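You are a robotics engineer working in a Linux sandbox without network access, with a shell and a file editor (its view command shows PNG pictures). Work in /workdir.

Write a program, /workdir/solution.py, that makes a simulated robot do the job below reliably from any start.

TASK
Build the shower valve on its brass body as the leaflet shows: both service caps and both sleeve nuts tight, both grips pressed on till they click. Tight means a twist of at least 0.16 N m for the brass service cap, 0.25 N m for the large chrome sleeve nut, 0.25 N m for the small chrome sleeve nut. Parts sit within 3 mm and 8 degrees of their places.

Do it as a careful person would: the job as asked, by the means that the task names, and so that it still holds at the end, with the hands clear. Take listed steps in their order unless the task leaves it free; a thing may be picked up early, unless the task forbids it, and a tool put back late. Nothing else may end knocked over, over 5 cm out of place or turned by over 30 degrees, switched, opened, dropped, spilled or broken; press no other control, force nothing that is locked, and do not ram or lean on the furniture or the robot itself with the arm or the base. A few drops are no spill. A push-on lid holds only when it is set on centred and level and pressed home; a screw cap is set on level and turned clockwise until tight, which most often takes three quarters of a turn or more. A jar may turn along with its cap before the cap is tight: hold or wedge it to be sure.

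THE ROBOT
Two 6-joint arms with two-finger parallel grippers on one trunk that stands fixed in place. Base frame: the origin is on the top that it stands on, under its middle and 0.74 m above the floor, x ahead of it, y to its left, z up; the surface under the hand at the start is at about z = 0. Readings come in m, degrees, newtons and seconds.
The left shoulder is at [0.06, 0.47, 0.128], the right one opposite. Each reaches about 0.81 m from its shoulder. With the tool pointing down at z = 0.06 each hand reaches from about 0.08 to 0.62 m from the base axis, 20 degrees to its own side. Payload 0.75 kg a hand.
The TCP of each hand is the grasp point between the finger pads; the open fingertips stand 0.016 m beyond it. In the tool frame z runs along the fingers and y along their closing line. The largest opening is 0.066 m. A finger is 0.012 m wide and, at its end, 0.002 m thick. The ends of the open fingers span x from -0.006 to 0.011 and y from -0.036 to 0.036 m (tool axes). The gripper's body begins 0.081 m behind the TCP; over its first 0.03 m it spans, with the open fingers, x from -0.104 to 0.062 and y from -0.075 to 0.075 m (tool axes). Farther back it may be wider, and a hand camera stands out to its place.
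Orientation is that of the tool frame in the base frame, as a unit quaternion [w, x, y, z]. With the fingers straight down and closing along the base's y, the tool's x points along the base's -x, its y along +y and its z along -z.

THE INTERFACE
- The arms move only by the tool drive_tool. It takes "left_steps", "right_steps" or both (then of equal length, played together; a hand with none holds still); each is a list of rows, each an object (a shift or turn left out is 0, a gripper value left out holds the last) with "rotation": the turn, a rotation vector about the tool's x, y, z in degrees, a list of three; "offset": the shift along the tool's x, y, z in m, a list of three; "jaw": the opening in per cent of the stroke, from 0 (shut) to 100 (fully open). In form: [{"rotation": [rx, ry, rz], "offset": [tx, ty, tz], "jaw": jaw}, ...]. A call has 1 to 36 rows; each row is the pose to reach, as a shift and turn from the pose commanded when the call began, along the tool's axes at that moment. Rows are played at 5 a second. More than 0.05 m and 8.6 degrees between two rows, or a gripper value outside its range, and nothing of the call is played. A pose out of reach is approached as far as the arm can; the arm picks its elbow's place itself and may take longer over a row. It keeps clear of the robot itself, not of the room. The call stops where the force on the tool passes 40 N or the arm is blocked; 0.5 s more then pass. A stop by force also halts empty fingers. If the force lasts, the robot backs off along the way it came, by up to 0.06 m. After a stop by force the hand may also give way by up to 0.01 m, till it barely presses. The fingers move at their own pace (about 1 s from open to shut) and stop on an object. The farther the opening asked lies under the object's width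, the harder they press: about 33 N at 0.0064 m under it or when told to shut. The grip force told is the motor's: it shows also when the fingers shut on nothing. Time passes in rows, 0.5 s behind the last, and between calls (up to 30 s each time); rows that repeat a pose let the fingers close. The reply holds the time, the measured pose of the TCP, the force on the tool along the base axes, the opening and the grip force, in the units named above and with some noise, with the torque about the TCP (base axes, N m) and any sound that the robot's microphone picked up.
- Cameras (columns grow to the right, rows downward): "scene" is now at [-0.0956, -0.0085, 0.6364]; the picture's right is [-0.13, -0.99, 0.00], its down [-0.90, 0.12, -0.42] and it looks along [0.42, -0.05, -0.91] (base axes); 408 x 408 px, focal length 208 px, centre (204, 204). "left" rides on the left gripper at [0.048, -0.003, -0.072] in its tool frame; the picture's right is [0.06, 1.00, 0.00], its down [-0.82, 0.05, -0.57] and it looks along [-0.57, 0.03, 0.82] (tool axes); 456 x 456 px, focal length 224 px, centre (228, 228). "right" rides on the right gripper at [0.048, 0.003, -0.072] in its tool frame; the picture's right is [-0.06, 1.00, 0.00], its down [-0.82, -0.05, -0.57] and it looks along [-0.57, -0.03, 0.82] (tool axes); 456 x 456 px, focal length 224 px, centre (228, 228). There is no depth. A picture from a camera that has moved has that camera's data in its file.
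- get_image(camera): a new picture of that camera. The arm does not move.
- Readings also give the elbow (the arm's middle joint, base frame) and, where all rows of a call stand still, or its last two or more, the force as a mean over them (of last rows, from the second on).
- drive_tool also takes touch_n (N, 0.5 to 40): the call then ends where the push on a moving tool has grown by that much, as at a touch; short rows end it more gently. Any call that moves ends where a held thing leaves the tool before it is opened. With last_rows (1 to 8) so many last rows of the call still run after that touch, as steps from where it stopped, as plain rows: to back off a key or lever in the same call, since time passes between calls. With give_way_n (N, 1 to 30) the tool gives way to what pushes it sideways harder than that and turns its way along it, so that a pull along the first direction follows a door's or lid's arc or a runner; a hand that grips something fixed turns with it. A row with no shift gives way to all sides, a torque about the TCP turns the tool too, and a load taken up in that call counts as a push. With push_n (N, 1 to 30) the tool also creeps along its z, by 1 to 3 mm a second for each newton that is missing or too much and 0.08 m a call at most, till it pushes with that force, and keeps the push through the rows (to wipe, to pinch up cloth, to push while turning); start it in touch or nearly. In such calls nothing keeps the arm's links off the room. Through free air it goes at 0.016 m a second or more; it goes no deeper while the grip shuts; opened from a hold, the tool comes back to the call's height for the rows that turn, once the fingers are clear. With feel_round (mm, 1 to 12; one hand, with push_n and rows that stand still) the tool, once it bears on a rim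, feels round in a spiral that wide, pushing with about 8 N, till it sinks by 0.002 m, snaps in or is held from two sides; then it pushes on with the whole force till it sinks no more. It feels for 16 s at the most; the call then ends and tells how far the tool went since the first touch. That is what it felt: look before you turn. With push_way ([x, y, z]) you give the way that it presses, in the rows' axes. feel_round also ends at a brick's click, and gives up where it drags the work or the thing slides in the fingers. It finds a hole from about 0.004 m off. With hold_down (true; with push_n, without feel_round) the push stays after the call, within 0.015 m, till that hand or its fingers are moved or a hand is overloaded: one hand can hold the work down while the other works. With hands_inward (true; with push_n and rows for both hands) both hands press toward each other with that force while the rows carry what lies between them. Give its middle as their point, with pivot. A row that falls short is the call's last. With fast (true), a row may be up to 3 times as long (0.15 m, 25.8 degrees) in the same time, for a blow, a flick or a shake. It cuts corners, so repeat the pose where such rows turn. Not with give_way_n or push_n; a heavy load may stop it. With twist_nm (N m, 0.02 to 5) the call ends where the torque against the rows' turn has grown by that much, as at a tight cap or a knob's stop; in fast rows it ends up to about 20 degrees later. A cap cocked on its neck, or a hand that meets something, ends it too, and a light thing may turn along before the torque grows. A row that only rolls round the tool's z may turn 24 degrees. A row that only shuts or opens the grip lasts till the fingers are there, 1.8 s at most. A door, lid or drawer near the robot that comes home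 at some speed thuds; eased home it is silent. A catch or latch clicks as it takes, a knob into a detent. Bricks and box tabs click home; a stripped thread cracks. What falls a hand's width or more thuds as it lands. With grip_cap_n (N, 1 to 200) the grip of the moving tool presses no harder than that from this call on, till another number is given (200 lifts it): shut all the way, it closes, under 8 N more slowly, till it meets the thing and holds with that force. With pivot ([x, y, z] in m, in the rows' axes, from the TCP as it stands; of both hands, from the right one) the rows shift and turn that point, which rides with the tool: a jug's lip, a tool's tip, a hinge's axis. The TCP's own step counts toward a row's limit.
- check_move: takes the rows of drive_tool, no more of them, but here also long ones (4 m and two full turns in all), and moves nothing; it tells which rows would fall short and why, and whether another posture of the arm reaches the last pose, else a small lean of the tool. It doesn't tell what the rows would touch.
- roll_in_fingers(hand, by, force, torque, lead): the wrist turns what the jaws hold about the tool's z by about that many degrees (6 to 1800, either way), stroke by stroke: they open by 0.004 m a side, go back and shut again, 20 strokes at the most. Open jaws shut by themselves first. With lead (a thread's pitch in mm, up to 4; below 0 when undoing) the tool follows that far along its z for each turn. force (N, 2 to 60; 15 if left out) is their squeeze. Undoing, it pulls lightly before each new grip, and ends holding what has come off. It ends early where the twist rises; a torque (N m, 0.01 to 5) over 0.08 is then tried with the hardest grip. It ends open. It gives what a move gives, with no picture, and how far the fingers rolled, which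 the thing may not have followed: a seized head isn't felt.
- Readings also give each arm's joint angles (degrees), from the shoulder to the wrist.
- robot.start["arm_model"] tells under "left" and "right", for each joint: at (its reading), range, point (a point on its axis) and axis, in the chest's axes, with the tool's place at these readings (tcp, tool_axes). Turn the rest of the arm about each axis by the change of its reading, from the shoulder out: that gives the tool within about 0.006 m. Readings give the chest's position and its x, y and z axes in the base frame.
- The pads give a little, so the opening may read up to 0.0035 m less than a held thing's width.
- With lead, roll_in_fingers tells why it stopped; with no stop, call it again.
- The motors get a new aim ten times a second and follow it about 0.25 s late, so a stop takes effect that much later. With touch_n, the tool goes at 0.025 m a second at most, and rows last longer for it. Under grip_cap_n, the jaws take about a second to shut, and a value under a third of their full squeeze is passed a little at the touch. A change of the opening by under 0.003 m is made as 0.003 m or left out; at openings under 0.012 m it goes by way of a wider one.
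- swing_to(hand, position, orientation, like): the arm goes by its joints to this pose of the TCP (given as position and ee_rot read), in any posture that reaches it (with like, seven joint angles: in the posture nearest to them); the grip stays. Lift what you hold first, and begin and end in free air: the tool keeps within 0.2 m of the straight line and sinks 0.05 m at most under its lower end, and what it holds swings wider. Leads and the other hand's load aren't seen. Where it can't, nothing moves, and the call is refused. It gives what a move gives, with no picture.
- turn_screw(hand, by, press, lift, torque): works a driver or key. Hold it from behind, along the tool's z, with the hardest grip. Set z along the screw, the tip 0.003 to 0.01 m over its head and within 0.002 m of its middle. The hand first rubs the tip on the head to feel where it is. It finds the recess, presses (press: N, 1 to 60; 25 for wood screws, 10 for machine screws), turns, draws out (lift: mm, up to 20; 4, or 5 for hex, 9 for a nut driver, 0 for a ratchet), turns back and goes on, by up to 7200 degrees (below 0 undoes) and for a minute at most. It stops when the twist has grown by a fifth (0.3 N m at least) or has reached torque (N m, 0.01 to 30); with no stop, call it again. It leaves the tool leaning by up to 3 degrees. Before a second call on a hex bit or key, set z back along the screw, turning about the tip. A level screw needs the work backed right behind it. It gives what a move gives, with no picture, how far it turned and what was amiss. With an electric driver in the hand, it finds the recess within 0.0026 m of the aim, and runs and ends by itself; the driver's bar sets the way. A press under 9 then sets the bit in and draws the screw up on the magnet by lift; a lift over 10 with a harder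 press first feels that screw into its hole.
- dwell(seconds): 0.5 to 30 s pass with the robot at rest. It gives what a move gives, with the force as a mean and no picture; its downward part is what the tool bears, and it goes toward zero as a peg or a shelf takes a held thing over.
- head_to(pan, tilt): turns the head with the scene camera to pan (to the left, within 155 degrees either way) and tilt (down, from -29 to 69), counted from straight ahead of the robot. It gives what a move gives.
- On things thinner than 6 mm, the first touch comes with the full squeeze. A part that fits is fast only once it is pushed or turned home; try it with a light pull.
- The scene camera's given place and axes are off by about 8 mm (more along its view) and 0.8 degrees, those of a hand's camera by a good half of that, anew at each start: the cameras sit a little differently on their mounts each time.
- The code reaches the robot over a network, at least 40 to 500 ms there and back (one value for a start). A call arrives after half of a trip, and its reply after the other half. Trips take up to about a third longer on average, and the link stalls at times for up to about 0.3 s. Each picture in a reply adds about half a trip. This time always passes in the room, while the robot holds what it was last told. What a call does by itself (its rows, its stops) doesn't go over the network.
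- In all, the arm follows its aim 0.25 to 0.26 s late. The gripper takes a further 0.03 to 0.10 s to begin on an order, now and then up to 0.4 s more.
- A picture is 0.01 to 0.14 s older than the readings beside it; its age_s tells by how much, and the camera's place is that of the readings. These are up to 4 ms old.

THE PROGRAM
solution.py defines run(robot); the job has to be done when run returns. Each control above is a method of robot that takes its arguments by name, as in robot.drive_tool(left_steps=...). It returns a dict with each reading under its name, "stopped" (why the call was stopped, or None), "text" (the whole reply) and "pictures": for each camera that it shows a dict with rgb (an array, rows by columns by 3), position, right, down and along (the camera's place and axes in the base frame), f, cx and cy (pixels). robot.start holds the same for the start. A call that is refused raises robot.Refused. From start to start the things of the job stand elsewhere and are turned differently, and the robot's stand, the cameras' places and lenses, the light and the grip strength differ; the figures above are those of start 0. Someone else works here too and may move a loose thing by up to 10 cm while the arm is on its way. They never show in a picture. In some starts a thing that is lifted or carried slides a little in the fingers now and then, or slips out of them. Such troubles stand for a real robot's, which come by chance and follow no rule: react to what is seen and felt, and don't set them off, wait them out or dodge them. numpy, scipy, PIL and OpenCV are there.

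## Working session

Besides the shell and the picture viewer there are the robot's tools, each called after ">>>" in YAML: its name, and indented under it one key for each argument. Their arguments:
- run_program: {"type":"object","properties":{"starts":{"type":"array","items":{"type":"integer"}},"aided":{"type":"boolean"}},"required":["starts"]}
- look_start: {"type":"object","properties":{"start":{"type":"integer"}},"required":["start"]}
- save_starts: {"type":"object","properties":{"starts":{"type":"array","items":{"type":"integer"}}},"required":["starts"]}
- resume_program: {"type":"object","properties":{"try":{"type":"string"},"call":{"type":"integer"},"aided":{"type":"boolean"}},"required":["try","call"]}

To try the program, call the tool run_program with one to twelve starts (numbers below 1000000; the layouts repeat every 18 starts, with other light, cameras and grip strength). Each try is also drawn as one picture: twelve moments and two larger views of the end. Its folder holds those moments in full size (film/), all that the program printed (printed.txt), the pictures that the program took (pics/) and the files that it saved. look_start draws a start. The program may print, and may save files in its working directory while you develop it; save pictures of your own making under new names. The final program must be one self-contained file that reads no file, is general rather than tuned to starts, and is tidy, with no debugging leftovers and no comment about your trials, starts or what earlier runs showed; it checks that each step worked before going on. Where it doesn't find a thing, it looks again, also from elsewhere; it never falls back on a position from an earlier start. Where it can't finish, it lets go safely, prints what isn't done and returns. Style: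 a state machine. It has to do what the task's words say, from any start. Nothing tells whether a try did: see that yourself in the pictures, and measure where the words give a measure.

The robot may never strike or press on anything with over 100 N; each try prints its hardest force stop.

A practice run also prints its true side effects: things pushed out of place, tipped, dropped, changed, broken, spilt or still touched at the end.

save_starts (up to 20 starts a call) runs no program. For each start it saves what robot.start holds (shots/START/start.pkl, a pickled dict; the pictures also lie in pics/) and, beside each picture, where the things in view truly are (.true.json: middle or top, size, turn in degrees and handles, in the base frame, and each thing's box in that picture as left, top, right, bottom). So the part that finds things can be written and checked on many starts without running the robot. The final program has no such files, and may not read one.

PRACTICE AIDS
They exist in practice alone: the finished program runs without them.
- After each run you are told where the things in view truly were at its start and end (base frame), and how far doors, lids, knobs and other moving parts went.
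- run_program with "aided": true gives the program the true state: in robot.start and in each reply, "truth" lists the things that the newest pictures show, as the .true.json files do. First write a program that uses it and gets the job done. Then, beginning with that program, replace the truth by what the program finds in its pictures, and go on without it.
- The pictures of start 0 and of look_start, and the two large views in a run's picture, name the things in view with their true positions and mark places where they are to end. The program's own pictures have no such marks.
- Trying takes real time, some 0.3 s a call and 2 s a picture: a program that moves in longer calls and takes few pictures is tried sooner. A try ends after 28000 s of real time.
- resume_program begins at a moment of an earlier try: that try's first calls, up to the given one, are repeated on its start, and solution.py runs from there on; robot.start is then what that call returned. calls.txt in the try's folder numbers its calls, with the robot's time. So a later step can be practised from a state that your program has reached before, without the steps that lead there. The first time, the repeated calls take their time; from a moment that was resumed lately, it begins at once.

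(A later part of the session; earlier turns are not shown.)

```bash
cd /workdir && cat src/d_arm.py src/e_scene.py
```

```text
# --------------------------------------------------------------------------
# An arm. Its readings differ from its true pose by joint offsets, sag and the
# fit of its base, which are learned from pictures of the board. Its joints
# trail their commands by their friction, which is learned from every move.
# Poses are true ones unless they are called commands.
# --------------------------------------------------------------------------

OFFSETS, MOUNT, SAG, BASE_SHIFT, BASE_TILT = slice(0, 6), slice(6, 12), slice(12, 16), slice(16, 19), slice(19, 21)
ERROR_SIGMA = np.r_[np.array([1.5, 1.5, 1.5, 3, 3, 2]) * DEG, [6 * MM] * 3, [0.5 * DEG] * 3,
                    np.array([0.1, 0.3, 1.0, 1.0]) * DEG, np.array([6, 6, 2]) * MM, [0.8 * DEG] * 2]
STIFFNESS = np.array([300, 300, 300, 80, 80, 10.0])
FRICTION = np.array([0.12, 0.1, 0.3, 0.2, 0.2, 0.2]) * DEG
FRICTION_PER_LOAD = np.array([0.085, 0.03, 0, 0]) * DEG
DROOP_PER_LOAD = np.array([0.09, 0, 0, 0]) * DEG
LEAD_GAIN = 4
TRIM_GAIN = np.array([0.75, 0.75, 0.6])
ROW_SHIFT = 35 * MM
ROW_TURN = 7.5 * DEG
MAX_ROWS = 36


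class Arm:
    def __init__(self, robot, side):
        self.robot, self.side = robot, side
        start = robot.start
        self.sign = 1 if side == "left" else -1
        self.shoulder = np.array(start["chest position"]) + start["arm_model"][side]["point"][1]
        self.errors = np.zeros(len(ERROR_SIGMA))
        self.lead, self.trim = np.zeros(6), np.zeros(6)
        self.jaw = FULL_OPENING
        self.heard = ""
        self.take(start)
        self.planned = self.joints
        self.command = forward(self.joints, self.shoulder)
        picture = Picture(start["pictures"][side])
        self.tint = picture.tint
        self.nominal_mount = inverse(self.command) @ picture.camera

    # ---- readings and the model of their errors

    def take(self, reply):
        self.reply = reply
        w, x, y, z = reply[self.side + "_ee_rot"]
        read = pose(reply[self.side + "_position"], Rotation.from_quat([x, y, z, w]).as_matrix())
        self.joints = solve_joints(read, self.shoulder)
        self.opening = reply[self.side + "_opening"]
        self.heard += "".join(line for line in reply["text"].split("\n") if line.startswith("heard"))

    def base(self, errors):
        return pose(self.shoulder + errors[BASE_SHIFT], turn(np.r_[errors[BASE_TILT], 0]))

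    @staticmethod
    def offsets(joints, errors):
        return errors[OFFSETS] + np.r_[0, errors[SAG] * gravity_load(joints), 0]

    def tool_at(self, joints, errors):
        return self.base(errors) @ forward(joints + self.offsets(joints, errors), 0)

    def mount_at(self, errors):
        return nudged(self.nominal_mount, errors[MOUNT])

    @property
    def tool(self):
        return self.tool_at(self.joints, self.errors)

    @property
    def mount(self):
        return self.mount_at(self.errors)

    def joints_for(self, tool):
        joints = solve_joints(inverse(self.base(self.errors)) @ tool, 0)
        return joints - self.offsets(joints - self.errors[OFFSETS], self.errors)

    def stretch(self, tool):
        """The distance from the shoulder to the wrist."""
        return norm(tool[:3, 3] - WRIST_TO_TCP * tool[:3, 2] - self.shoulder - self.errors[BASE_SHIFT])

    def reaches(self, tool):
        if self.stretch(tool) > WRIST_REACH:
            return False
        joints = self.joints_for(tool)
        return bool(((joints > JOINT_LOW) & (joints < JOINT_HIGH)).all())

    def look(self):
        picture = Picture(self.robot.get_image(camera=self.side)["pictures"][self.side], self.tint)
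        self.tint = picture.tint
        self.joints = solve_joints(picture.camera @ inverse(self.nominal_mount), self.shoulder)
        picture.joints, picture.opening = self.joints, self.opening
        self.place_camera(picture)
        return picture

    def place_camera(self, picture):
        picture.mount = self.mount
        picture.camera = self.tool_at(picture.joints, self.errors) @ picture.mount
        picture.fingers = finger_mask(picture, 2)

    # ---- poses in the arm's own terms

    def heading(self, point):
        return np.arctan2(point[1] - self.shoulder[1], point[0] - self.shoulder[0])

    def radius(self, point):
        return norm((point - self.shoulder)[:2])

    def point(self, heading, radius, height):
        return np.r_[self.shoulder[:2] + radius * np.array([np.cos(heading), np.sin(heading)]), height]

    def facing(self, point, roll=0.0, lean=0.0, sway=0.0):
        """Fingers down at a point: rolled at the wrist, their tips leaning outward and swaying to the left."""
        return pose(point, rot_z(self.heading(point)) @ turn([sway, -lean, 0]) @ rot_y(np.pi) @ rot_z(roll))

    def terms(self, tool):
        """Heading, radius, height, roll, lean and sway of a pose."""
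        point = tool[:3, 3]
        local = rot_z(self.heading(point)).T @ tool[:3, :3]
        tilt = turn_between(-UP, local[:, 2])
        rolled = rot_y(np.pi).T @ tilt.T @ local
        sway, lean, _ = turn_vector(tilt) * [1, -1, 0]
        return np.array([self.heading(point), self.radius(point), point[2],
                         np.arctan2(rolled[1, 0], rolled[0, 0]), lean, sway])

    def nearest(self, terms):
        """The pose with these terms, or else the nearest in reach that leans and sways otherwise."""
        point = self.point(*terms[:3])
        roll, lean, sway = terms[3:]
        for share in np.arange(0, 1.01, 0.04):
            for aim in (60 * DEG, 0.0):
                tool = self.facing(point, np.clip(roll, -ROLL_LIMIT, ROLL_LIMIT) if share else roll,
                                   lean + share * (aim - lean), sway * (1 - share))
                if self.reaches(tool):
                    return tool
        raise Trouble(f"the {self.side} hand cannot reach {point.round(3)}")

    def path(self, *waypoints):
        """The poses after the first waypoint, through the others, swinging round the shoulder."""
        poses = []
        for start, end in zip(waypoints, waypoints[1:]):
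            first, last = self.terms(start), self.terms(end)
            step = last - first
            length = norm([step[0] * max(first[1], last[1]), step[1], step[2]])
            angle = norm([step[0] - step[3], step[4], step[5]]) + 0.3 * norm(step[4:])
            count = int(np.ceil(max(length / ROW_SHIFT, angle / ROW_TURN) - 1e-3))
            poses += [self.nearest(first + step * k / count) for k in range(1, count)] + [end] * (count > 0)
        return poses

    # ---- motion

    def play(self, commands, **options):
        """Plays commands. Gives why the robot stopped them, or None."""
        poses, previous = [], self.command
        for command in commands:
            change = difference(command, previous)
            only_rolls = np.allclose(command[:3, 2:], previous[:3, 2:], atol=1e-6)
            count = int(np.ceil(max(norm(change[:3]) / 0.048, norm(change[3:]) / ((23 if only_rolls else 8.3) * DEG), 1e-6)))
            poses += [nudged(previous, change * k / count) for k in range(1, count + 1)]
            previous = command
        for first in range(0, len(poses), MAX_ROWS):
            chunk = poses[first:first + MAX_ROWS]
            steps = [inverse(self.command) @ command for command in chunk]
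            rows = [{"offset": step[:3, 3].tolist(), "rotation": (turn_vector(step[:3, :3]) / DEG).tolist(),
                     "jaw": 100 * self.jaw / FULL_OPENING} for step in steps]
            self.take(self.robot.drive_tool(**{self.side + "_steps": rows}, **options))
            self.command = chunk[-1]
            if self.reply["stopped"]:
                self.command = forward(self.joints, self.shoulder)
                return self.reply["stopped"]
        return None

    def give(self, joints):
        """How far each joint gives, and how far the tool gives, for each newton that it presses down."""
        here = self.tool_at(joints, self.errors)
        lever = slopes(lambda change: here[2, 3:] - self.tool_at(joints + change, self.errors)[2, 3:], 6)[1][0]
        return lever / STIFFNESS, lever @ (lever / STIFFNESS)

    def follow(self, poses, force=0.0, **options):
        """Follows poses, leading each joint by its droop and friction and pressing down with a force."""
        commands = []
        for tool, push in zip(poses, np.broadcast_to(force, len(poses))):
            joints = self.joints_for(tool)
            load = gravity_load(joints)
            friction = FRICTION + np.r_[0, FRICTION_PER_LOAD * np.abs(load), 0]
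            self.lead = np.clip(self.lead + LEAD_GAIN * (joints - self.planned), -friction, friction)
            self.planned = joints
            aim = joints + self.lead - np.r_[0, DROOP_PER_LOAD * load, 0] + (push * self.give(joints)[0] if push else 0)
            commands.append(nudged(forward(aim, self.shoulder), self.trim))
        return self.play(commands, **options)

    def go(self, poses):
        """A move through free air, which has to arrive."""
        stopped = self.follow(poses + poses[-1:])
        if stopped:
            raise Trouble(f"the {self.side} hand was stopped: {stopped}")
        if norm(difference(self.tool, poses[-1])[:3]) > 25 * MM:
            self.command = forward(self.joints, self.shoulder)
            raise Trouble(f"the {self.side} hand did not arrive")

    def correct(self, target, point):
        """Trims the commands by most of what a point that rides with the tool misses its place by."""
        tool = self.tool
        shift = TRIM_GAIN * (apply(target, point) - apply(tool, point))
        rotation = 0.4 * difference(target, tool)[3:]
        self.trim += np.r_[shift - np.cross(rotation, tool[:3, :3] @ point), rotation]

    def creep(self, start, end, point=(0, 0, 0), legs=3):
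        """Goes slowly and straight from the pose last aimed at to another, correcting after each leg."""
        poses = line(start, end, min(2.5 * MM, norm(difference(end, start)[:3]) / (2 * legs) + 1e-6))
        for leg in np.array_split(np.arange(len(poses)), min(legs, len(poses))):
            self.correct(start, point)
            self.go([poses[i] for i in leg])
            start = poses[leg[-1]]

    def resync_roll(self):
        """With the wrist free, takes out what the command's roll is reckoned wrongly by after a stop."""
        ahead = solve_joints(self.command, self.shoulder)[5] - self.joints[5]
        self.command = self.command @ pose(rotation=rot_z(np.clip(ahead, -0.3 * DEG, 0.3 * DEG) - ahead))

    def set_jaw(self, opening):
        self.jaw = float(np.clip(opening, 0, FULL_OPENING))
        return self.play([self.command] * 2)


SIGHT_SIGMA = np.array([0.4 * MM] * 3 + [0.1 * DEG] * 3)


class Calibration:
    """The body's pose and both arms' errors, fitted to sightings of the board and of the fingers."""

    def __init__(self, arms, body):
        self.arms = arms
        self.prior = np.r_[body[:2, 3], np.arctan2(body[1, 0], body[0, 0]), 0 * ERROR_SIGMA, 0 * ERROR_SIGMA]
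        self.sigma = np.r_[0.02, 0.02, 4 * DEG, ERROR_SIGMA, ERROR_SIGMA]
        self.scaled = np.zeros(len(self.sigma))
        self.sightings, self.linear = [], []

    @property
    def body(self):
        return self.body_at(self.prior + self.scaled * self.sigma)

    @staticmethod
    def body_at(values):
        return pose([values[0], values[1], 0], rot_z(values[2]))

    def unknowns(self, arm):
        """Where the body's place and this arm's errors are among all the unknowns."""
        return np.r_[0:3, 3 + self.arms.index(arm) * len(ERROR_SIGMA) + np.arange(len(ERROR_SIGMA))]

    def add_board(self, arm, joints, camera, information):
        """A camera pose that was measured in the body's frame."""
        def predicted(values):
            return inverse(self.body_at(values)) @ arm.tool_at(joints, values[3:]) @ arm.mount_at(values[3:])
        self.add(arm, predicted, camera, information, SIGHT_SIGMA)

    def add_fingers(self, arm, mount, information):
        """A camera pose that was measured in the tool's frame."""
        self.add(arm, lambda values: arm.mount_at(values[3:]), mount, information, 0.6 * SIGHT_SIGMA)

    def add(self, arm, predicted, measured, information, slop):
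        total = information - information @ np.linalg.solve(information + np.diag(1 / slop ** 2), information)
        values, vectors = np.linalg.eigh((total + total.T) / 2)
        weight = np.sqrt(np.maximum(values, 0))[:, None] * vectors.T
        self.sightings.append((self.unknowns(arm), lambda unknowns: weight @ difference(predicted(unknowns), measured)))
        self.linear.append(self.linearised(*self.sightings[-1]))
        self.solve()

    def linearised(self, index, misses):
        here = self.scaled[index]
        value, part = slopes(lambda step: misses(self.prior[index] + (here + step) * self.sigma[index]), len(index), 1e-4)
        jacobian = np.zeros((6, len(self.sigma)))
        jacobian[:, index] = part
        return value - part @ here, jacobian

    def solve(self):
        values, jacobians = map(np.array, zip(*self.linear))
        weights = np.ones(len(values))
        for _ in range(8):
            rows = (jacobians * weights[:, None, None]).reshape(-1, len(self.sigma))
            self.scaled = -np.linalg.solve(rows.T @ rows + np.eye(len(self.sigma)), rows.T @ (values * weights[:, None]).ravel())
            weights = (1 + ((values + jacobians @ self.scaled) ** 2).sum(1) / 16) ** -0.5
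        for arm in self.arms:
            arm.errors = (self.scaled * self.sigma)[self.unknowns(arm)[3:]]

    def refine(self):
        """Fits again from the present estimate, to take out what linearising has left."""
        self.linear = [self.linearised(*sighting) for sighting in self.sightings]
        self.solve()


# --------------------------------------------------------------------------
# What stands on the table, and ways for a hand that keep clear of it.
# --------------------------------------------------------------------------

FINGER_SECTIONS = np.array([[-81, -35, 28, 8, 42], [-50, -27, 22, 5, 33], [-9, -10, 14, 0, 13.5], [16, -1, 10, 0, 2.5]]) * MM
TIP_CORNERS = np.array([[-1, 0, 16], [10, 0, 16]]) * MM
HAND_BOXES = np.array([[[-35, -75, -130], [35, 75, -81]], [[30, -25, -110], [65, 25, -62]],
                       [[-104, -40, -140], [-30, 40, -81]], [[-45, -45, -220], [45, 45, -130]]]) * MM
BODY_BOXES = np.array([[[-45, -115, 0], [140, 115, 12]], [[-16, -87, 0], [16, 87, 45]], [[-11, -107, 0], [11, 107, 39]],
                       [[-24, -21, 0], [108, 21, 47]], [[0, -11, 0], [125, 11, 41]], [[42, -47, 0], [66, 47, 18]]]) * MM
POLE_TIERS = ((52 * MM, 48 * MM), (38 * MM, 95 * MM), (24 * MM, 1.0))
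POLE_LEAN = 0.15
ARM_BASE_TIERS = ((108 * MM, 12 * MM), (68 * MM, 170 * MM))
TALLEST_LOOSE = 66 * MM
HAND_MARGIN = 6 * MM
TIGHT_GAP, EASY_GAP = 1.5 * MM, 10 * MM
STEEP = np.cos(56 * DEG)


def box_distance(points, box):
    return np.maximum(box[0] - points, points - box[1]).max(-1)


def post_distance(points, centre, tiers):
    radius = np.linalg.norm(points[..., :2] - centre[..., :2], axis=-1)
    return np.min([np.maximum(radius - width, points[..., 2] - top) for width, top in tiers], 0)


def box_lattice(box, step):
    """Points on the surface of a box."""
    axes = [np.linspace(low, high, int((high - low) / spacing) + 2) for low, high, spacing in zip(*box, step)]
    points = np.stack(np.meshgrid(*axes), -1).reshape(-1, 3)
    return points[box_distance(points, box) > -1e-9]


HAND_POINTS = np.vstack([box_lattice(box, (25 * MM, 25 * MM, 50 * MM)) for box in HAND_BOXES])


def finger_points(opening):
    points = []
    for z in np.array([16, 10, 3, -5, -15, -27, -40, -55, -70]) * MM:
        back, front, inner, outer = (np.interp(z, FINGER_SECTIONS[:, 0], column) for column in FINGER_SECTIONS.T[1:])
        points += [[x, side * (y + opening / 2), z]
                   for x in (back, (back + front) / 2, front) for y in (inner, outer) for side in (-1, 1)]
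    return np.array(points)


class Scene:
    def __init__(self, arms):
        self.arms = arms
        self.body = self.leaflet = self.holder = None
        self.loose, self.candidates = [], []
        self.least_gap = TIGHT_GAP
        self.unfitted = Counter(KINDS[name] for name, _ in LEAFLET_STEPS)
        self.stacks = {name: [] for name in PORTS}

    def port(self, name):
        return self.body @ pose(PORTS[name].place)

    def floor(self, place):
        """The height of the mat or the board at a place."""
        return BOARD_TOP * (box_distance(apply(inverse(self.body), place * [1, 1, 0]) + MM * UP, BODY_BOXES[0]) < 0)

    def on_mat(self, part):
        return abs(part.pose[2, 3]) < 2 * MM and part.pose[2, 2] > np.cos(3 * DEG)

    def ports_under(self, part):
        return [name for name in PORTS if norm((self.port(name)[:3, 3] - part.middle)[:2]) < 12 * MM and part.bottom > 30 * MM]

    def distance(self, points, ignore=()):
        """How far points are at least from the things on the table, but for the parts and ports to ignore."""
        local = apply(inverse(self.body), points)
        gaps = [box_distance(local, box) for box in BODY_BOXES]
        parts = list(self.loose)
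        for name, port in PORTS.items():
            if name not in ignore:
                gaps.append(post_distance(local, port.place, [(port.outer, port.edge_height + MM)]))
                parts += self.stacks[name]
        low, high = points.reshape(-1, 3).min(0), points.reshape(-1, 3).max(0)
        for part in parts:
            if part not in ignore and box_distance(part.middle, np.array([low, high])) < 60 * MM:
                gaps.append(part.kind.distance(apply(inverse(part.pose), points)))
        if self.holder is not None:
            gaps.append(box_distance(apply(inverse(self.holder), points), HOLDER_BOX))
        x, y, z = np.moveaxis(apply(inverse(self.leaflet), points), -1, 0)
        gaps.append(np.max([(z - LEAFLET_SLOPE * x) / np.hypot(1, LEAFLET_SLOPE), x - LEAFLET_DEPTH,
                            np.abs(y) - LEAFLET_HALF_WIDTH, z - LEAFLET_HEIGHT], 0) - HAND_MARGIN)
        gaps.append(post_distance(points, points[..., 2:] * [-POLE_LEAN, 0], POLE_TIERS) - HAND_MARGIN)
        gaps += [post_distance(points, arm.shoulder, ARM_BASE_TIERS) - HAND_MARGIN for arm in self.arms]
        return np.min(gaps, 0)

    def in_sight(self, picture, part):
        """Whether a part rests in a free place near enough to the camera, with nothing in between."""
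        eye, middle = picture.camera[:3, 3], part.middle
        way = np.vstack([middle, np.linspace(np.r_[middle[:2], part.top], eye, 60)])
        ignore = [other for other in self.loose if part.overlaps(other)] + self.ports_under(part)
        return norm(eye - middle) < SIGHT_RANGE and self.distance(way, ignore).min() > -2 * MM

    def take_in(self, pictures, sought=None):
        """Brings the loose things up to date. A sought kind is also looked for fallen over, and on the board."""
        for picture in pictures:
            holder = locate_holder(picture, self.body)
            self.holder = self.holder if holder is None else holder
        cases = [(kind, UPRIGHT, 0.0) for kind in +self.unfitted if kind is not sought]
        if sought is not None:
            cases += [(sought, way, floor) for way in range(len(sought.keys)) for floor in (0.0, BOARD_TOP)]
        for picture in pictures:
            for kind, way, floor in cases:
                for places in key_spots(picture, kind, way, floor):
                    self.propose(picture, [Part(kind, place) for place in places], floor)
        for picture in pictures:
            for part in self.candidates:
                seen = examine(picture, part) if self.in_sight(picture, part) else None
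                if seen:
                    part.absorb(seen)
        ranked = sorted((part for part in self.candidates if part.belief > UNLIKE), key=lambda part: -part.belief)
        self.candidates = [part for i, part in enumerate(ranked) if not any(map(part.repeats, ranked[:i]))]
        self.loose, wanted = [], self.unfitted.copy()
        for part in self.candidates:
            if wanted[part.kind] > 0 and not any(part.overlaps(other) for other in self.loose):
                self.loose.append(part)
                wanted[part.kind] -= 1

    def add(self, part):
        """Takes in a part that the robot has put down."""
        part.score, part.weight = SURE, 20.0
        self.candidates.append(part)
        self.loose.append(part)

    def remove(self, part):
        self.candidates = [other for other in self.candidates if not other.overlaps(part)]
        self.loose = [other for other in self.loose if other is not part]

    def propose(self, picture, guesses, floor):
        """Makes a new candidate of the best of some guesses at one spot, if the picture bears it out."""
        def known(part):
            return any(map(part.repeats, self.candidates))

        guesses = [guess for guess in guesses if not known(guess)]
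        if not guesses or self.floor(guesses[0].middle) != floor or not self.in_sight(picture, guesses[0]):
            return
        scores = [resemblance(picture, guess) or 0.0 for guess in guesses]
        if max(scores) > UNLIKE:
            part = examine(picture, guesses[np.argmax(scores)])
            if part.score > LIKELY and not known(part):
                self.candidates.append(Part(part.kind, part.pose))

    def refine(self, pictures, part):
        """Fits a part to several pictures: as it rests or, if that is clearly better, askew."""
        def mean_score(place):
            sightings = [examine(picture, Part(part.kind, place), SHIFT_SIGMA) for picture in pictures]
            return np.mean([seen.score for seen in sightings if seen] or [0.0])

        pictures = [picture for picture in pictures if self.in_sight(picture, part)]
        if pictures:
            level, askew = (fit_part(pictures, part, sigma, (6, 4, 3, 2), 1.5) for sigma in (TABLE_SIGMA, FREE_SIGMA))
            part.pose = askew if mean_score(askew) > mean_score(level) + 0.06 else level

    def shows_on_port(self, picture, name, kind, heights):
        """How well a picture shows a part on a port, with its foot at one of some heights."""
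        port, place = PORTS[name], self.port(name)
        rim = port.edge_height / MM + 1
        socket = Kind(name, (), [(0, rim, port.outer / MM, BRASS, BRASS), (rim, rim + 0.05, port.bore / MM, BLACK, BLACK)])
        others = [Part(socket, place), *self.stacks[name]]
        return max(shows_among(picture, Part(kind, raised(place, height)), others) for height in heights)

    def clearance(self, tools, opening, load=None, ignore=(), floor=-EASY_GAP):
        """For each pose of a hand, how far it and its load are from everything."""
        tools, gaps = np.array(tools), []
        near = finger_points(opening) if load is None else np.vstack([finger_points(opening), load.outline()])
        for local, margin, level in ((near, 0, floor), (HAND_POINTS, HAND_MARGIN, max(floor, 0))):
            points = local @ tools[:, :3, :3].transpose(0, 2, 1) + tools[:, None, :3, 3]
            gaps.append(np.minimum(self.distance(points, ignore), points[..., 2] - level).min(1) - margin)
        return np.min(gaps, 0)

    def route(self, arm, end, opening, load=None):
        """Poses that rise, cross the table as low as is safe and come down onto end."""
        start, best = arm.tool, (0.0, None)
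        ends = [arm.terms(start), arm.terms(end)]
        for height in max(start[2, 3], end[2, 3]) + np.arange(0, 0.2, 0.02):
            above = [np.r_[terms[:2], height, terms[3:]] for terms in ends]
            for radius in (1.0, 0.44, 0.34):
                drawn_in = [np.r_[terms[0], min(terms[1], radius), terms[2:]] for terms in above]
                corners = [arm.nearest(terms) for terms in (above[0], *drawn_in, above[1])]
                across = corners[:1] + arm.path(*corners)
                gap = self.clearance(across, opening, load, floor=TALLEST_LOOSE).min()
                if gap > best[0]:
                    best = gap, arm.path(start, *corners, end)
                if gap > 1.5 * EASY_GAP:
                    return eased([start] + best[1])
        if best[1] is None:
            raise Trouble(f"no clear way for the {arm.side} hand")
        return eased([start] + best[1])

    def stance_costs(self, arm, tools, opening, top, ignore):
        """For each pose of a hand, how awkward it is to come down into it with the fingertips from above top."""
        costs = np.full(len(tools), np.inf)
        usable = [i for i, tool in enumerate(tools) if tool[2, 2] < -STEEP and arm.reaches(tool) and arm.reaches(above(tool, top))]
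        if usable:
            low = np.array(tools)[usable]
            high = np.array([above(tool, top) for tool in low])
            gaps = np.min([self.clearance(level, opening, ignore=ignore) for level in (low, (low + high) / 2, high)], 0)
            _, radius, _, roll, _, sway = np.array([arm.terms(tool) for tool in low]).T
            stretch = ramp(np.array([arm.stretch(tool) for tool in (low + high) / 2]), 0.5, WRIST_REACH)
            costs[usable] = np.where(gaps < self.least_gap, np.inf, 25 * ramp(gaps, EASY_GAP, TIGHT_GAP) + 25 * stretch ** 3
                                     + 10 * radius + np.abs(roll) + 10 * np.abs(sway) + 20 * np.abs(low[:, 2, 1]))
        return costs


def above(tool, height):
    """The pose straight over or under this one in which the fingertips are at a height."""
    return raised(tool, height - apply(tool, TIP_CORNERS)[:, 2].min())


def all_round(frame):
    """A frame turned about its z in even steps."""
    return [frame @ pose(rotation=rot_z(yaw)) for yaw in np.arange(0, 360, 10) * DEG]
```

```bash
cd /workdir && cat src/f_plan.py src/g_cell.py
```

```text
# --------------------------------------------------------------------------
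# How each kind of part is held and fitted, and where the hand stands for it.
# --------------------------------------------------------------------------

class Handling:
    """Heights are in mm: of the fingertips above the part's foot, or of its foot above the table.

    hold: the part's width where it is held, the fingertips' height and the top of that tier
    heights: where it can first touch, is past every rim, may be let go, rests when set on, and is home
    push: for a push fit, the opening and the height at which the fingertips press, and the force in N
    torque: for a thread, the twist in N m that counts as tight
    """

    def __init__(self, hold, heights, push=(0, 0, 6), torque=None, clicks=False):
        self.width, self.tip, self.shoulder = np.array(hold) * MM
        self.touch, self.entered, self.safe, self.rest, self.seat = np.array(heights) * MM
        self.push_opening, self.push_height, self.push_force = push[0] * MM, push[1] * MM, push[2]
        self.torque, self.clicks = torque, clicks


HANDLING = {
    "strainer": Handling((15.6, 21, 30), (61.4, 55, 57, 42, 42), push=(10, 30, 6)),
    "check valve": Handling((15.6, 19.5, 28), (72, 65, 67, 54, 54), push=(6, 28, 6)),
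    "service cap": Handling((31, 14, 34), (61.4, 59.3, 64, 57, 52), torque=0.16),
    "thermostat cartridge": Handling((25, 34.5, 47), (71, 69.2, 60, 43, 43), push=(14, 47, 32)),
    "flow cartridge": Handling((19.4, 30.5, 39), (67.6, 65.8, 57, 43, 43), push=(12, 39, 32)),
    "large nut": Handling((51, 6, 22), (88, 66.5, 69, 63, 58), torque=0.25),
    "small nut": Handling((42.5, 6, 22), (80, 63, 65.5, 59, 54), torque=0.25),
    "stop ring": Handling((39.7, 2.5, 9), (90, 86, 87, 80, 80), push=(30, 9, 16)),
    "temperature grip": Handling((45, 10, 28), (109, 100, 101, 90, 90), push=(8, 28, 32), clicks=True),
    "flow grip": Handling((37, 10, 28), (101, 92, 93, 82.5, 82.5), push=(8, 28, 32), clicks=True),
}
LEAFLET_STEPS = (
    ("strainer", "hot"), ("strainer", "cold"), ("check valve", "hot"), ("check valve", "cold"),
    ("service cap", "hot"), ("service cap", "cold"), ("thermostat cartridge", "thermostat"),
    ("flow cartridge", "flow"), ("large nut", "thermostat"), ("small nut", "flow"), ("stop ring", "thermostat"),
    ("temperature grip", "thermostat"), ("flow grip", "flow"),
)
PAD_X = 3 * MM
WIDTH_PLAY = 3.5 * MM
FINGER_GAP = 8 * MM
HOVER_GAP = 12 * MM
RING_WALL = (16.3 * MM, 8 * MM)
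TILT_COST, RELAY_COST = 0.6 / DEG, 20


class Grip:
    """A way to hold a part: the tool's pose in the part's frame, and the width between the fingers.

    With a direct grip the part can be fitted. Put is the part as this grip can best put it down, if at all.
    """

    def __init__(self, kind, tool, width, cost=0.0, gap=FINGER_GAP, direct=False):
        self.kind, self.tool, self.width, self.cost, self.direct = kind, tool, width, cost, direct
        self.widest = width if direct else max(width, 2 * kind.radius)
        self.opening = min(width + 2 * gap, FULL_OPENING)
        self.put = None
        for tilt in (np.pi, 100 * DEG, kind.tilts[LYING], 0.0):
            part = Part(kind, kind.resting(tilt, tool[:3, 2]))
            hand = part.pose @ tool
            if hand[2, 2] < -STEEP and apply(hand, HAND_POINTS)[:, 2].min() > HAND_MARGIN + 2 * TIGHT_GAP:
                self.put = part

    def holds(self, arm):
        return arm.jaw == 0 and self.width - WIDTH_PLAY < arm.opening < self.widest + WIDTH_PLAY


def across(kind, tilt, higher=0.0):
    """The tool's pose in a part's frame for a grip across it, tilted about the closing line, camera toward the foot."""
    handling, rotation = HANDLING[kind.name], rot_y(np.pi - tilt)
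    depth = min(handling.shoulder - handling.tip, 12 * MM) / 2
    if abs(np.sin(tilt)) > 0.6:
        depth = min(depth, (handling.width / 2 - 3.5 * MM - 6 * MM * abs(np.cos(tilt))) / abs(np.sin(tilt)))
    position = -rotation @ [PAD_X, 0, FINGERTIP - depth]
    corners = TIP_CORNERS @ rotation[2]
    position[2] = (handling.tip + higher - corners.min() if np.cos(tilt) > -0.01
                   else handling.shoulder - 3 * MM - corners.max())
    return pose(position, rotation)


@cache
def grips(kind, way):
    """All grips for a part that rests in a given way."""
    handling = HANDLING[kind.name]
    width, wide_gap = handling.width, kind.radius - handling.width / 2 + FINGER_GAP
    found = []
    if way == UPRIGHT:
        spare = max(handling.shoulder - handling.tip - 8 * MM, 0)
        for tilt in np.array([0, 8, -8, 16, -16, 24, -24, 32, 40]) * DEG:
            cost = TILT_COST * abs(tilt)
            found += [Grip(kind, across(kind, tilt), width, cost, direct=True),
                      Grip(kind, across(kind, tilt, spare), width, cost + 25, 5 * MM, direct=True)]
            if kind.name == "stop ring":
                found += [Grip(kind, pose([0, side * RING_WALL[0], 0]) @ across(kind, tilt), RING_WALL[1], cost + 15, 5 * MM)
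                          for side in (-1, 1)]
    else:
        tilts = (40, 45, 50, 65, 78, 90, 105, 120, 135) if way == LYING else (130, 135, 140, 150, 165, 180)
        for sign, gap, cost in ((1, wide_gap, 0), (-1, wide_gap, 15), (1, wide_gap - 3.5 * MM, 25), (-1, wide_gap - 3.5 * MM, 40)):
            found += [Grip(kind, across(kind, sign * tilt * DEG), width, cost, gap) for tilt in tilts]
    if way == LYING and kind.height < 40 * MM:
        endwise = turn([np.pi / 2, 0, 0]) @ rot_y(np.pi / 2)
        found.append(Grip(kind, pose(kind.height / 2 * UP - endwise @ [PAD_X, 0, FINGERTIP - 3 * MM], endwise), kind.height, 50))
    return [grip for grip in found if grip.put is not None and grip.put.way <= way]


def stack_top(scene, port):
    return max([PORTS[port].edge_height + MM] + [part.top for part in scene.stacks[port]])


def best_stance(scene, arm, tools, opening, top, ignore):
    costs = scene.stance_costs(arm, tools, opening, top, ignore)
    return costs.min(), tools[costs.argmin()] if np.isfinite(costs.min()) else None


def pick_stance(scene, arm, part, grip):
    """The cost and the pose of the hand that takes a loose part."""
    level = part.pose @ pose(rotation=rot_z(np.arctan2(part.pose[2, 1], part.pose[2, 0])))
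    tools = [frame @ grip.tool for frame in all_round(level)]
    return best_stance(scene, arm, tools, grip.opening, part.top + HOVER_GAP, [part, *scene.ports_under(part)])


def port_stance(scene, arm, port, grip, held=None):
    """The cost and the pose of the hand that holds a part where it comes to rest on a port."""
    handling = HANDLING[grip.kind.name]
    tool = grip.tool if held is None else inverse(held.pose)
    tools = [frame @ tool for frame in all_round(raised(scene.port(port), handling.rest))]
    top = max(stack_top(scene, port) + handling.tip, handling.rest + grip.kind.height) + HOVER_GAP
    return best_stance(scene, arm, tools, grip.opening, top, [port])


def cheapest(arms, choices, *stances):
    """The cost, arm and grip that do best at all these stances. Choices are pairs of a first cost and a grip."""
    best = (np.inf, None, None)
    for first_cost, grip in sorted(choices, key=lambda choice: choice[0]):
        for arm in arms:
            cost = first_cost
            for stance in stances:
                cost += stance(arm, grip) if cost < best[0] else 0
            if cost < best[0]:
                best = cost, arm, grip
    return best


def plan_fetch(scene, part, port, failures):
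    """The cost, arm and grip with which a part is best taken, and whether it has to be put down on the way."""
    def at_part(arm, grip):
        return pick_stance(scene, arm, part, grip)[0]

    def at_port(arm, grip):
        return 2 * port_stance(scene, arm, port, grip)[0]

    choices = [(grip.cost + 70 * grip.put.way + 8 * failures[grip], grip) for grip in grips(part.kind, part.way)]
    cost, arm, grip = cheapest(scene.arms, choices, at_part)
    if part.way != UPRIGHT or not scene.on_mat(part):
        return cost + 100, arm, grip, True
    choices = [(first_cost, other) for first_cost, other in choices if other.direct]
    cost += RELAY_COST + cheapest(scene.arms, choices, at_port)[0]
    direct = cheapest(scene.arms, choices, at_part, at_port)
    return (*direct, False) if direct[0] <= cost else (cost, arm, grip, True)


def plan_relay(scene, arm, held, grip, port):
    """The pose in which a hand best puts its part down for the next grip, or None."""
    kind, way = held.kind, grip.put.way
    taker = arm if way != UPRIGHT else min(scene.arms, key=lambda other: other.radius(scene.port(port)[:3, 3]))
    following = Grip(kind, across(kind, (0, 40 * DEG, 140 * DEG)[way]), HANDLING[kind.name].width)
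    top = grip.put.top + HOVER_GAP
    spots = grid(np.arange(0.09, 0.56, 0.025), np.arange(-0.5, 0.51, 0.025)).reshape(-1, 3)
    room = scene.distance(spots + 8 * MM * UP) - kind.radius
    reach = np.array([[hand.radius(spot) for hand in (arm, taker)] for spot in spots])
    ranks = 4 * np.abs(reach - 0.37).max(1) + ramp(room, 60 * MM, 10 * MM) + 10 * (room < 15 * MM)
    best = (np.inf, None)
    for count, spot in enumerate(spots[ranks.argsort()[:120]]):
        tools = [frame @ grip.put.pose @ inverse(held.pose) for frame in all_round(pose(spot))]
        takes = [frame @ kind.resting(kind.tilts[way], following.tool[:3, 2]) @ following.tool for frame in all_round(pose(spot))]
        later = scene.stance_costs(taker, takes, following.opening, top, [])
        costs = scene.stance_costs(arm, tools, grip.opening, top, []) + (later if way == LYING else later.min())
        if costs.min() < best[0]:
            best = costs.min(), tools[costs.argmin()]
        if best[0] < count:
            break
    return best[1]


def view_pose(arm, target, distance, roll=0.0, lean=0.0, sway=0.0, slant=0.2):
    """A pose from which the hand's camera sees a point clear of the fingers, or None."""
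    sight = arm.nominal_mount[:3, 3] + distance * unit(np.array([-slant, 0, 1]))
    for extra in np.arange(0, 60, 2) * DEG:
        tool = arm.facing(target, roll, lean + extra, sway)
        tool[:3, 3] -= tool[:3, :3] @ sight
        if arm.reaches(tool) and arm.reaches(raised(tool, 20 * MM)):
            return tool
    return None


# --------------------------------------------------------------------------
# The robot at its table: travelling, looking and keeping the scene up to date.
# --------------------------------------------------------------------------

# Distance from the board in m; roll, lean and sway in degrees, mirrored for the right arm.
BOARD_VIEWS = ((0.30, 0, 10, 0), (0.23, -60, 0, 8), (0.36, -100, 0, 30), (0.25, -20, -8, -12),
               (0.36, 90, 0, -30), (0.23, 115, 10, 8), (0.36, 0, 42, 0))
# Heading toward the other arm in degrees, radius from the shoulder in m, lean in degrees.
TABLE_VIEWS = ((85, 0.36, -5), (58, 0.5, 10), (42, 0.34, -5), (25, 0.46, 5), (0, 0.38, 0), (5, 0.17, -18), (65, 0.17, -18))
# Roll in degrees and slant of the line of sight.
CLOSE_VIEWS = ((0, 0.1), (-140, 0.8), (-50, 0.8), (40, 0.8), (130, 0.8))
HEAD_VIEWS = ((0, 62), (-15, 55), (15, 55), (0, 45))
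VIEW_DISTANCE = 0.3


class Cell:
    def __init__(self, robot):
        self.robot = robot
        self.arms = [Arm(robot, "left"), Arm(robot, "right")]
        self.scene = Scene(self.arms)
        self.calibration = None
        self.active = None

    @staticmethod
    def parking(arm):
        return arm.facing(arm.point(-arm.sign * 5 * DEG, 0.25, 0.22))

    def park(self):
        arm = self.active
        if arm is not None:
            arm.go(self.scene.route(arm, self.parking(arm), arm.jaw))
        self.active = None

    def travel(self, arm, end, load=None, jaw=FULL_OPENING):
        """Takes a hand to a pose, after the other has made room. An empty hand takes the given opening."""
        if self.active is not arm:
            self.park()
        self.active = arm
        if load is None:
            arm.jaw = jaw
        arm.trim[:] = 0
        arm.go(self.scene.route(arm, end, arm.opening if load else max(jaw, arm.opening), load))

    def visit(self, arm, tool):
        """Takes an empty hand to a pose for a look, if that is clear."""
        if tool is None or self.scene.clearance([tool], FULL_OPENING, floor=TALLEST_LOOSE)[0] < 2 * EASY_GAP:
            return False
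        self.travel(arm, tool)
        return True

    def find_body(self):
        """Clears the view of the head's camera and finds the board and the leaflet roughly."""
        for arm in self.arms:
            arm.go(arm.path(arm.tool, self.parking(arm)))
        for pan, tilt in HEAD_VIEWS:
            self.robot.head_to(pan=pan, tilt=tilt)
            picture = Picture(self.robot.get_image(camera="scene")["pictures"]["scene"])
            body = locate_board(picture)
            leaflet = None if body is None else locate_leaflet([picture], body @ pose([0.28, 0, 0]), (0.12, 0.25, 12 * DEG))
            if leaflet is not None:
                self.scene.body, self.scene.leaflet = body, leaflet
                self.calibration = Calibration(self.arms, body)
                return
        raise Trouble("the valve body and the leaflet were not found")

    def sight_board(self, arm, picture, body, sigma, reaches):
        """Measures the camera's pose on the board's edges and adds it to the calibration."""
        open_ports = [name for name, stack in self.scene.stacks.items() if not stack]
        camera, information, count = track_body(picture, inverse(body) @ picture.camera, sigma, reaches, open_ports)
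        if count >= 40:
            self.calibration.add_board(arm, picture.joints, camera, information)
            self.scene.body = self.calibration.body
            picture.camera = self.scene.body @ camera
        return count >= 40

    def calibrate(self, arm):
        """Looks at the board from several sides. Gives the pictures."""
        pictures, sighted = [], 0
        for distance, roll, lean, sway in BOARD_VIEWS:
            middle = apply(self.scene.body, [0.03, 0, BOARD_TOP])
            if self.visit(arm, view_pose(arm, middle, distance, *np.array([arm.sign * roll, lean, arm.sign * sway]) * DEG)):
                picture = arm.look()
                pictures.append(picture)
                body = locate_board(picture, self.scene.body) if sighted < 2 else self.scene.body
                if body is not None:
                    sighted += self.sight_board(arm, picture, body, [0.02] * 3 + [4 * DEG] * 3, (25, 15, 8, 4, 3, 2))
                fingers = measure_fingers(pictures, arm.nominal_mount) if len(pictures) == 3 else None
                if fingers:
                    self.calibration.add_fingers(arm, *fingers)
        if sighted < 4:
            raise Trouble(f"the {arm.side} camera did not find the board")
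        self.calibration.refine()
        return pictures

    def sweep(self, arm, swing=0.0):
        """Looks over an arm's side of the table, picture by picture."""
        for heading, radius, lean in TABLE_VIEWS:
            target = arm.point(-arm.sign * (heading * DEG + swing), radius, 0)
            if self.visit(arm, view_pose(arm, target, VIEW_DISTANCE, lean=lean * DEG)):
                yield self.look(arm)

    def look_at(self, place):
        """Slanting pictures of a place from all sides that a hand can get to."""
        arm = min(self.arms, key=lambda arm: abs(arm.radius(place) - 0.33) + 0.05 * (arm is not self.active))
        pictures = []
        for roll, slant in CLOSE_VIEWS:
            tools = (view_pose(arm, place, distance, roll * DEG, slant=slant) for distance in (0.22, 0.26, 0.31, 0.36))
            if any(self.visit(arm, tool) for tool in tools):
                pictures.append(self.look(arm))
        return pictures

    def look_round(self, place, round_number):
        """Lists of pictures: of a place, if one is given, and then of the whole table."""
        if place is not None:
            yield self.look_at(place * [1, 1, 0])
        for arm in sorted(self.arms, key=lambda arm: arm is not self.active):
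            for picture in self.sweep(arm, (0, 12, -12)[round_number % 3] * DEG):
                yield [picture]

    def look(self, arm):
        """A picture of a hand's camera, whose pose is corrected on the board where that shows."""
        picture = arm.look()
        self.sight_board(arm, picture, self.scene.body, [2 * MM] * 3 + [0.4 * DEG] * 3, (5, 3, 2))
        return picture
```

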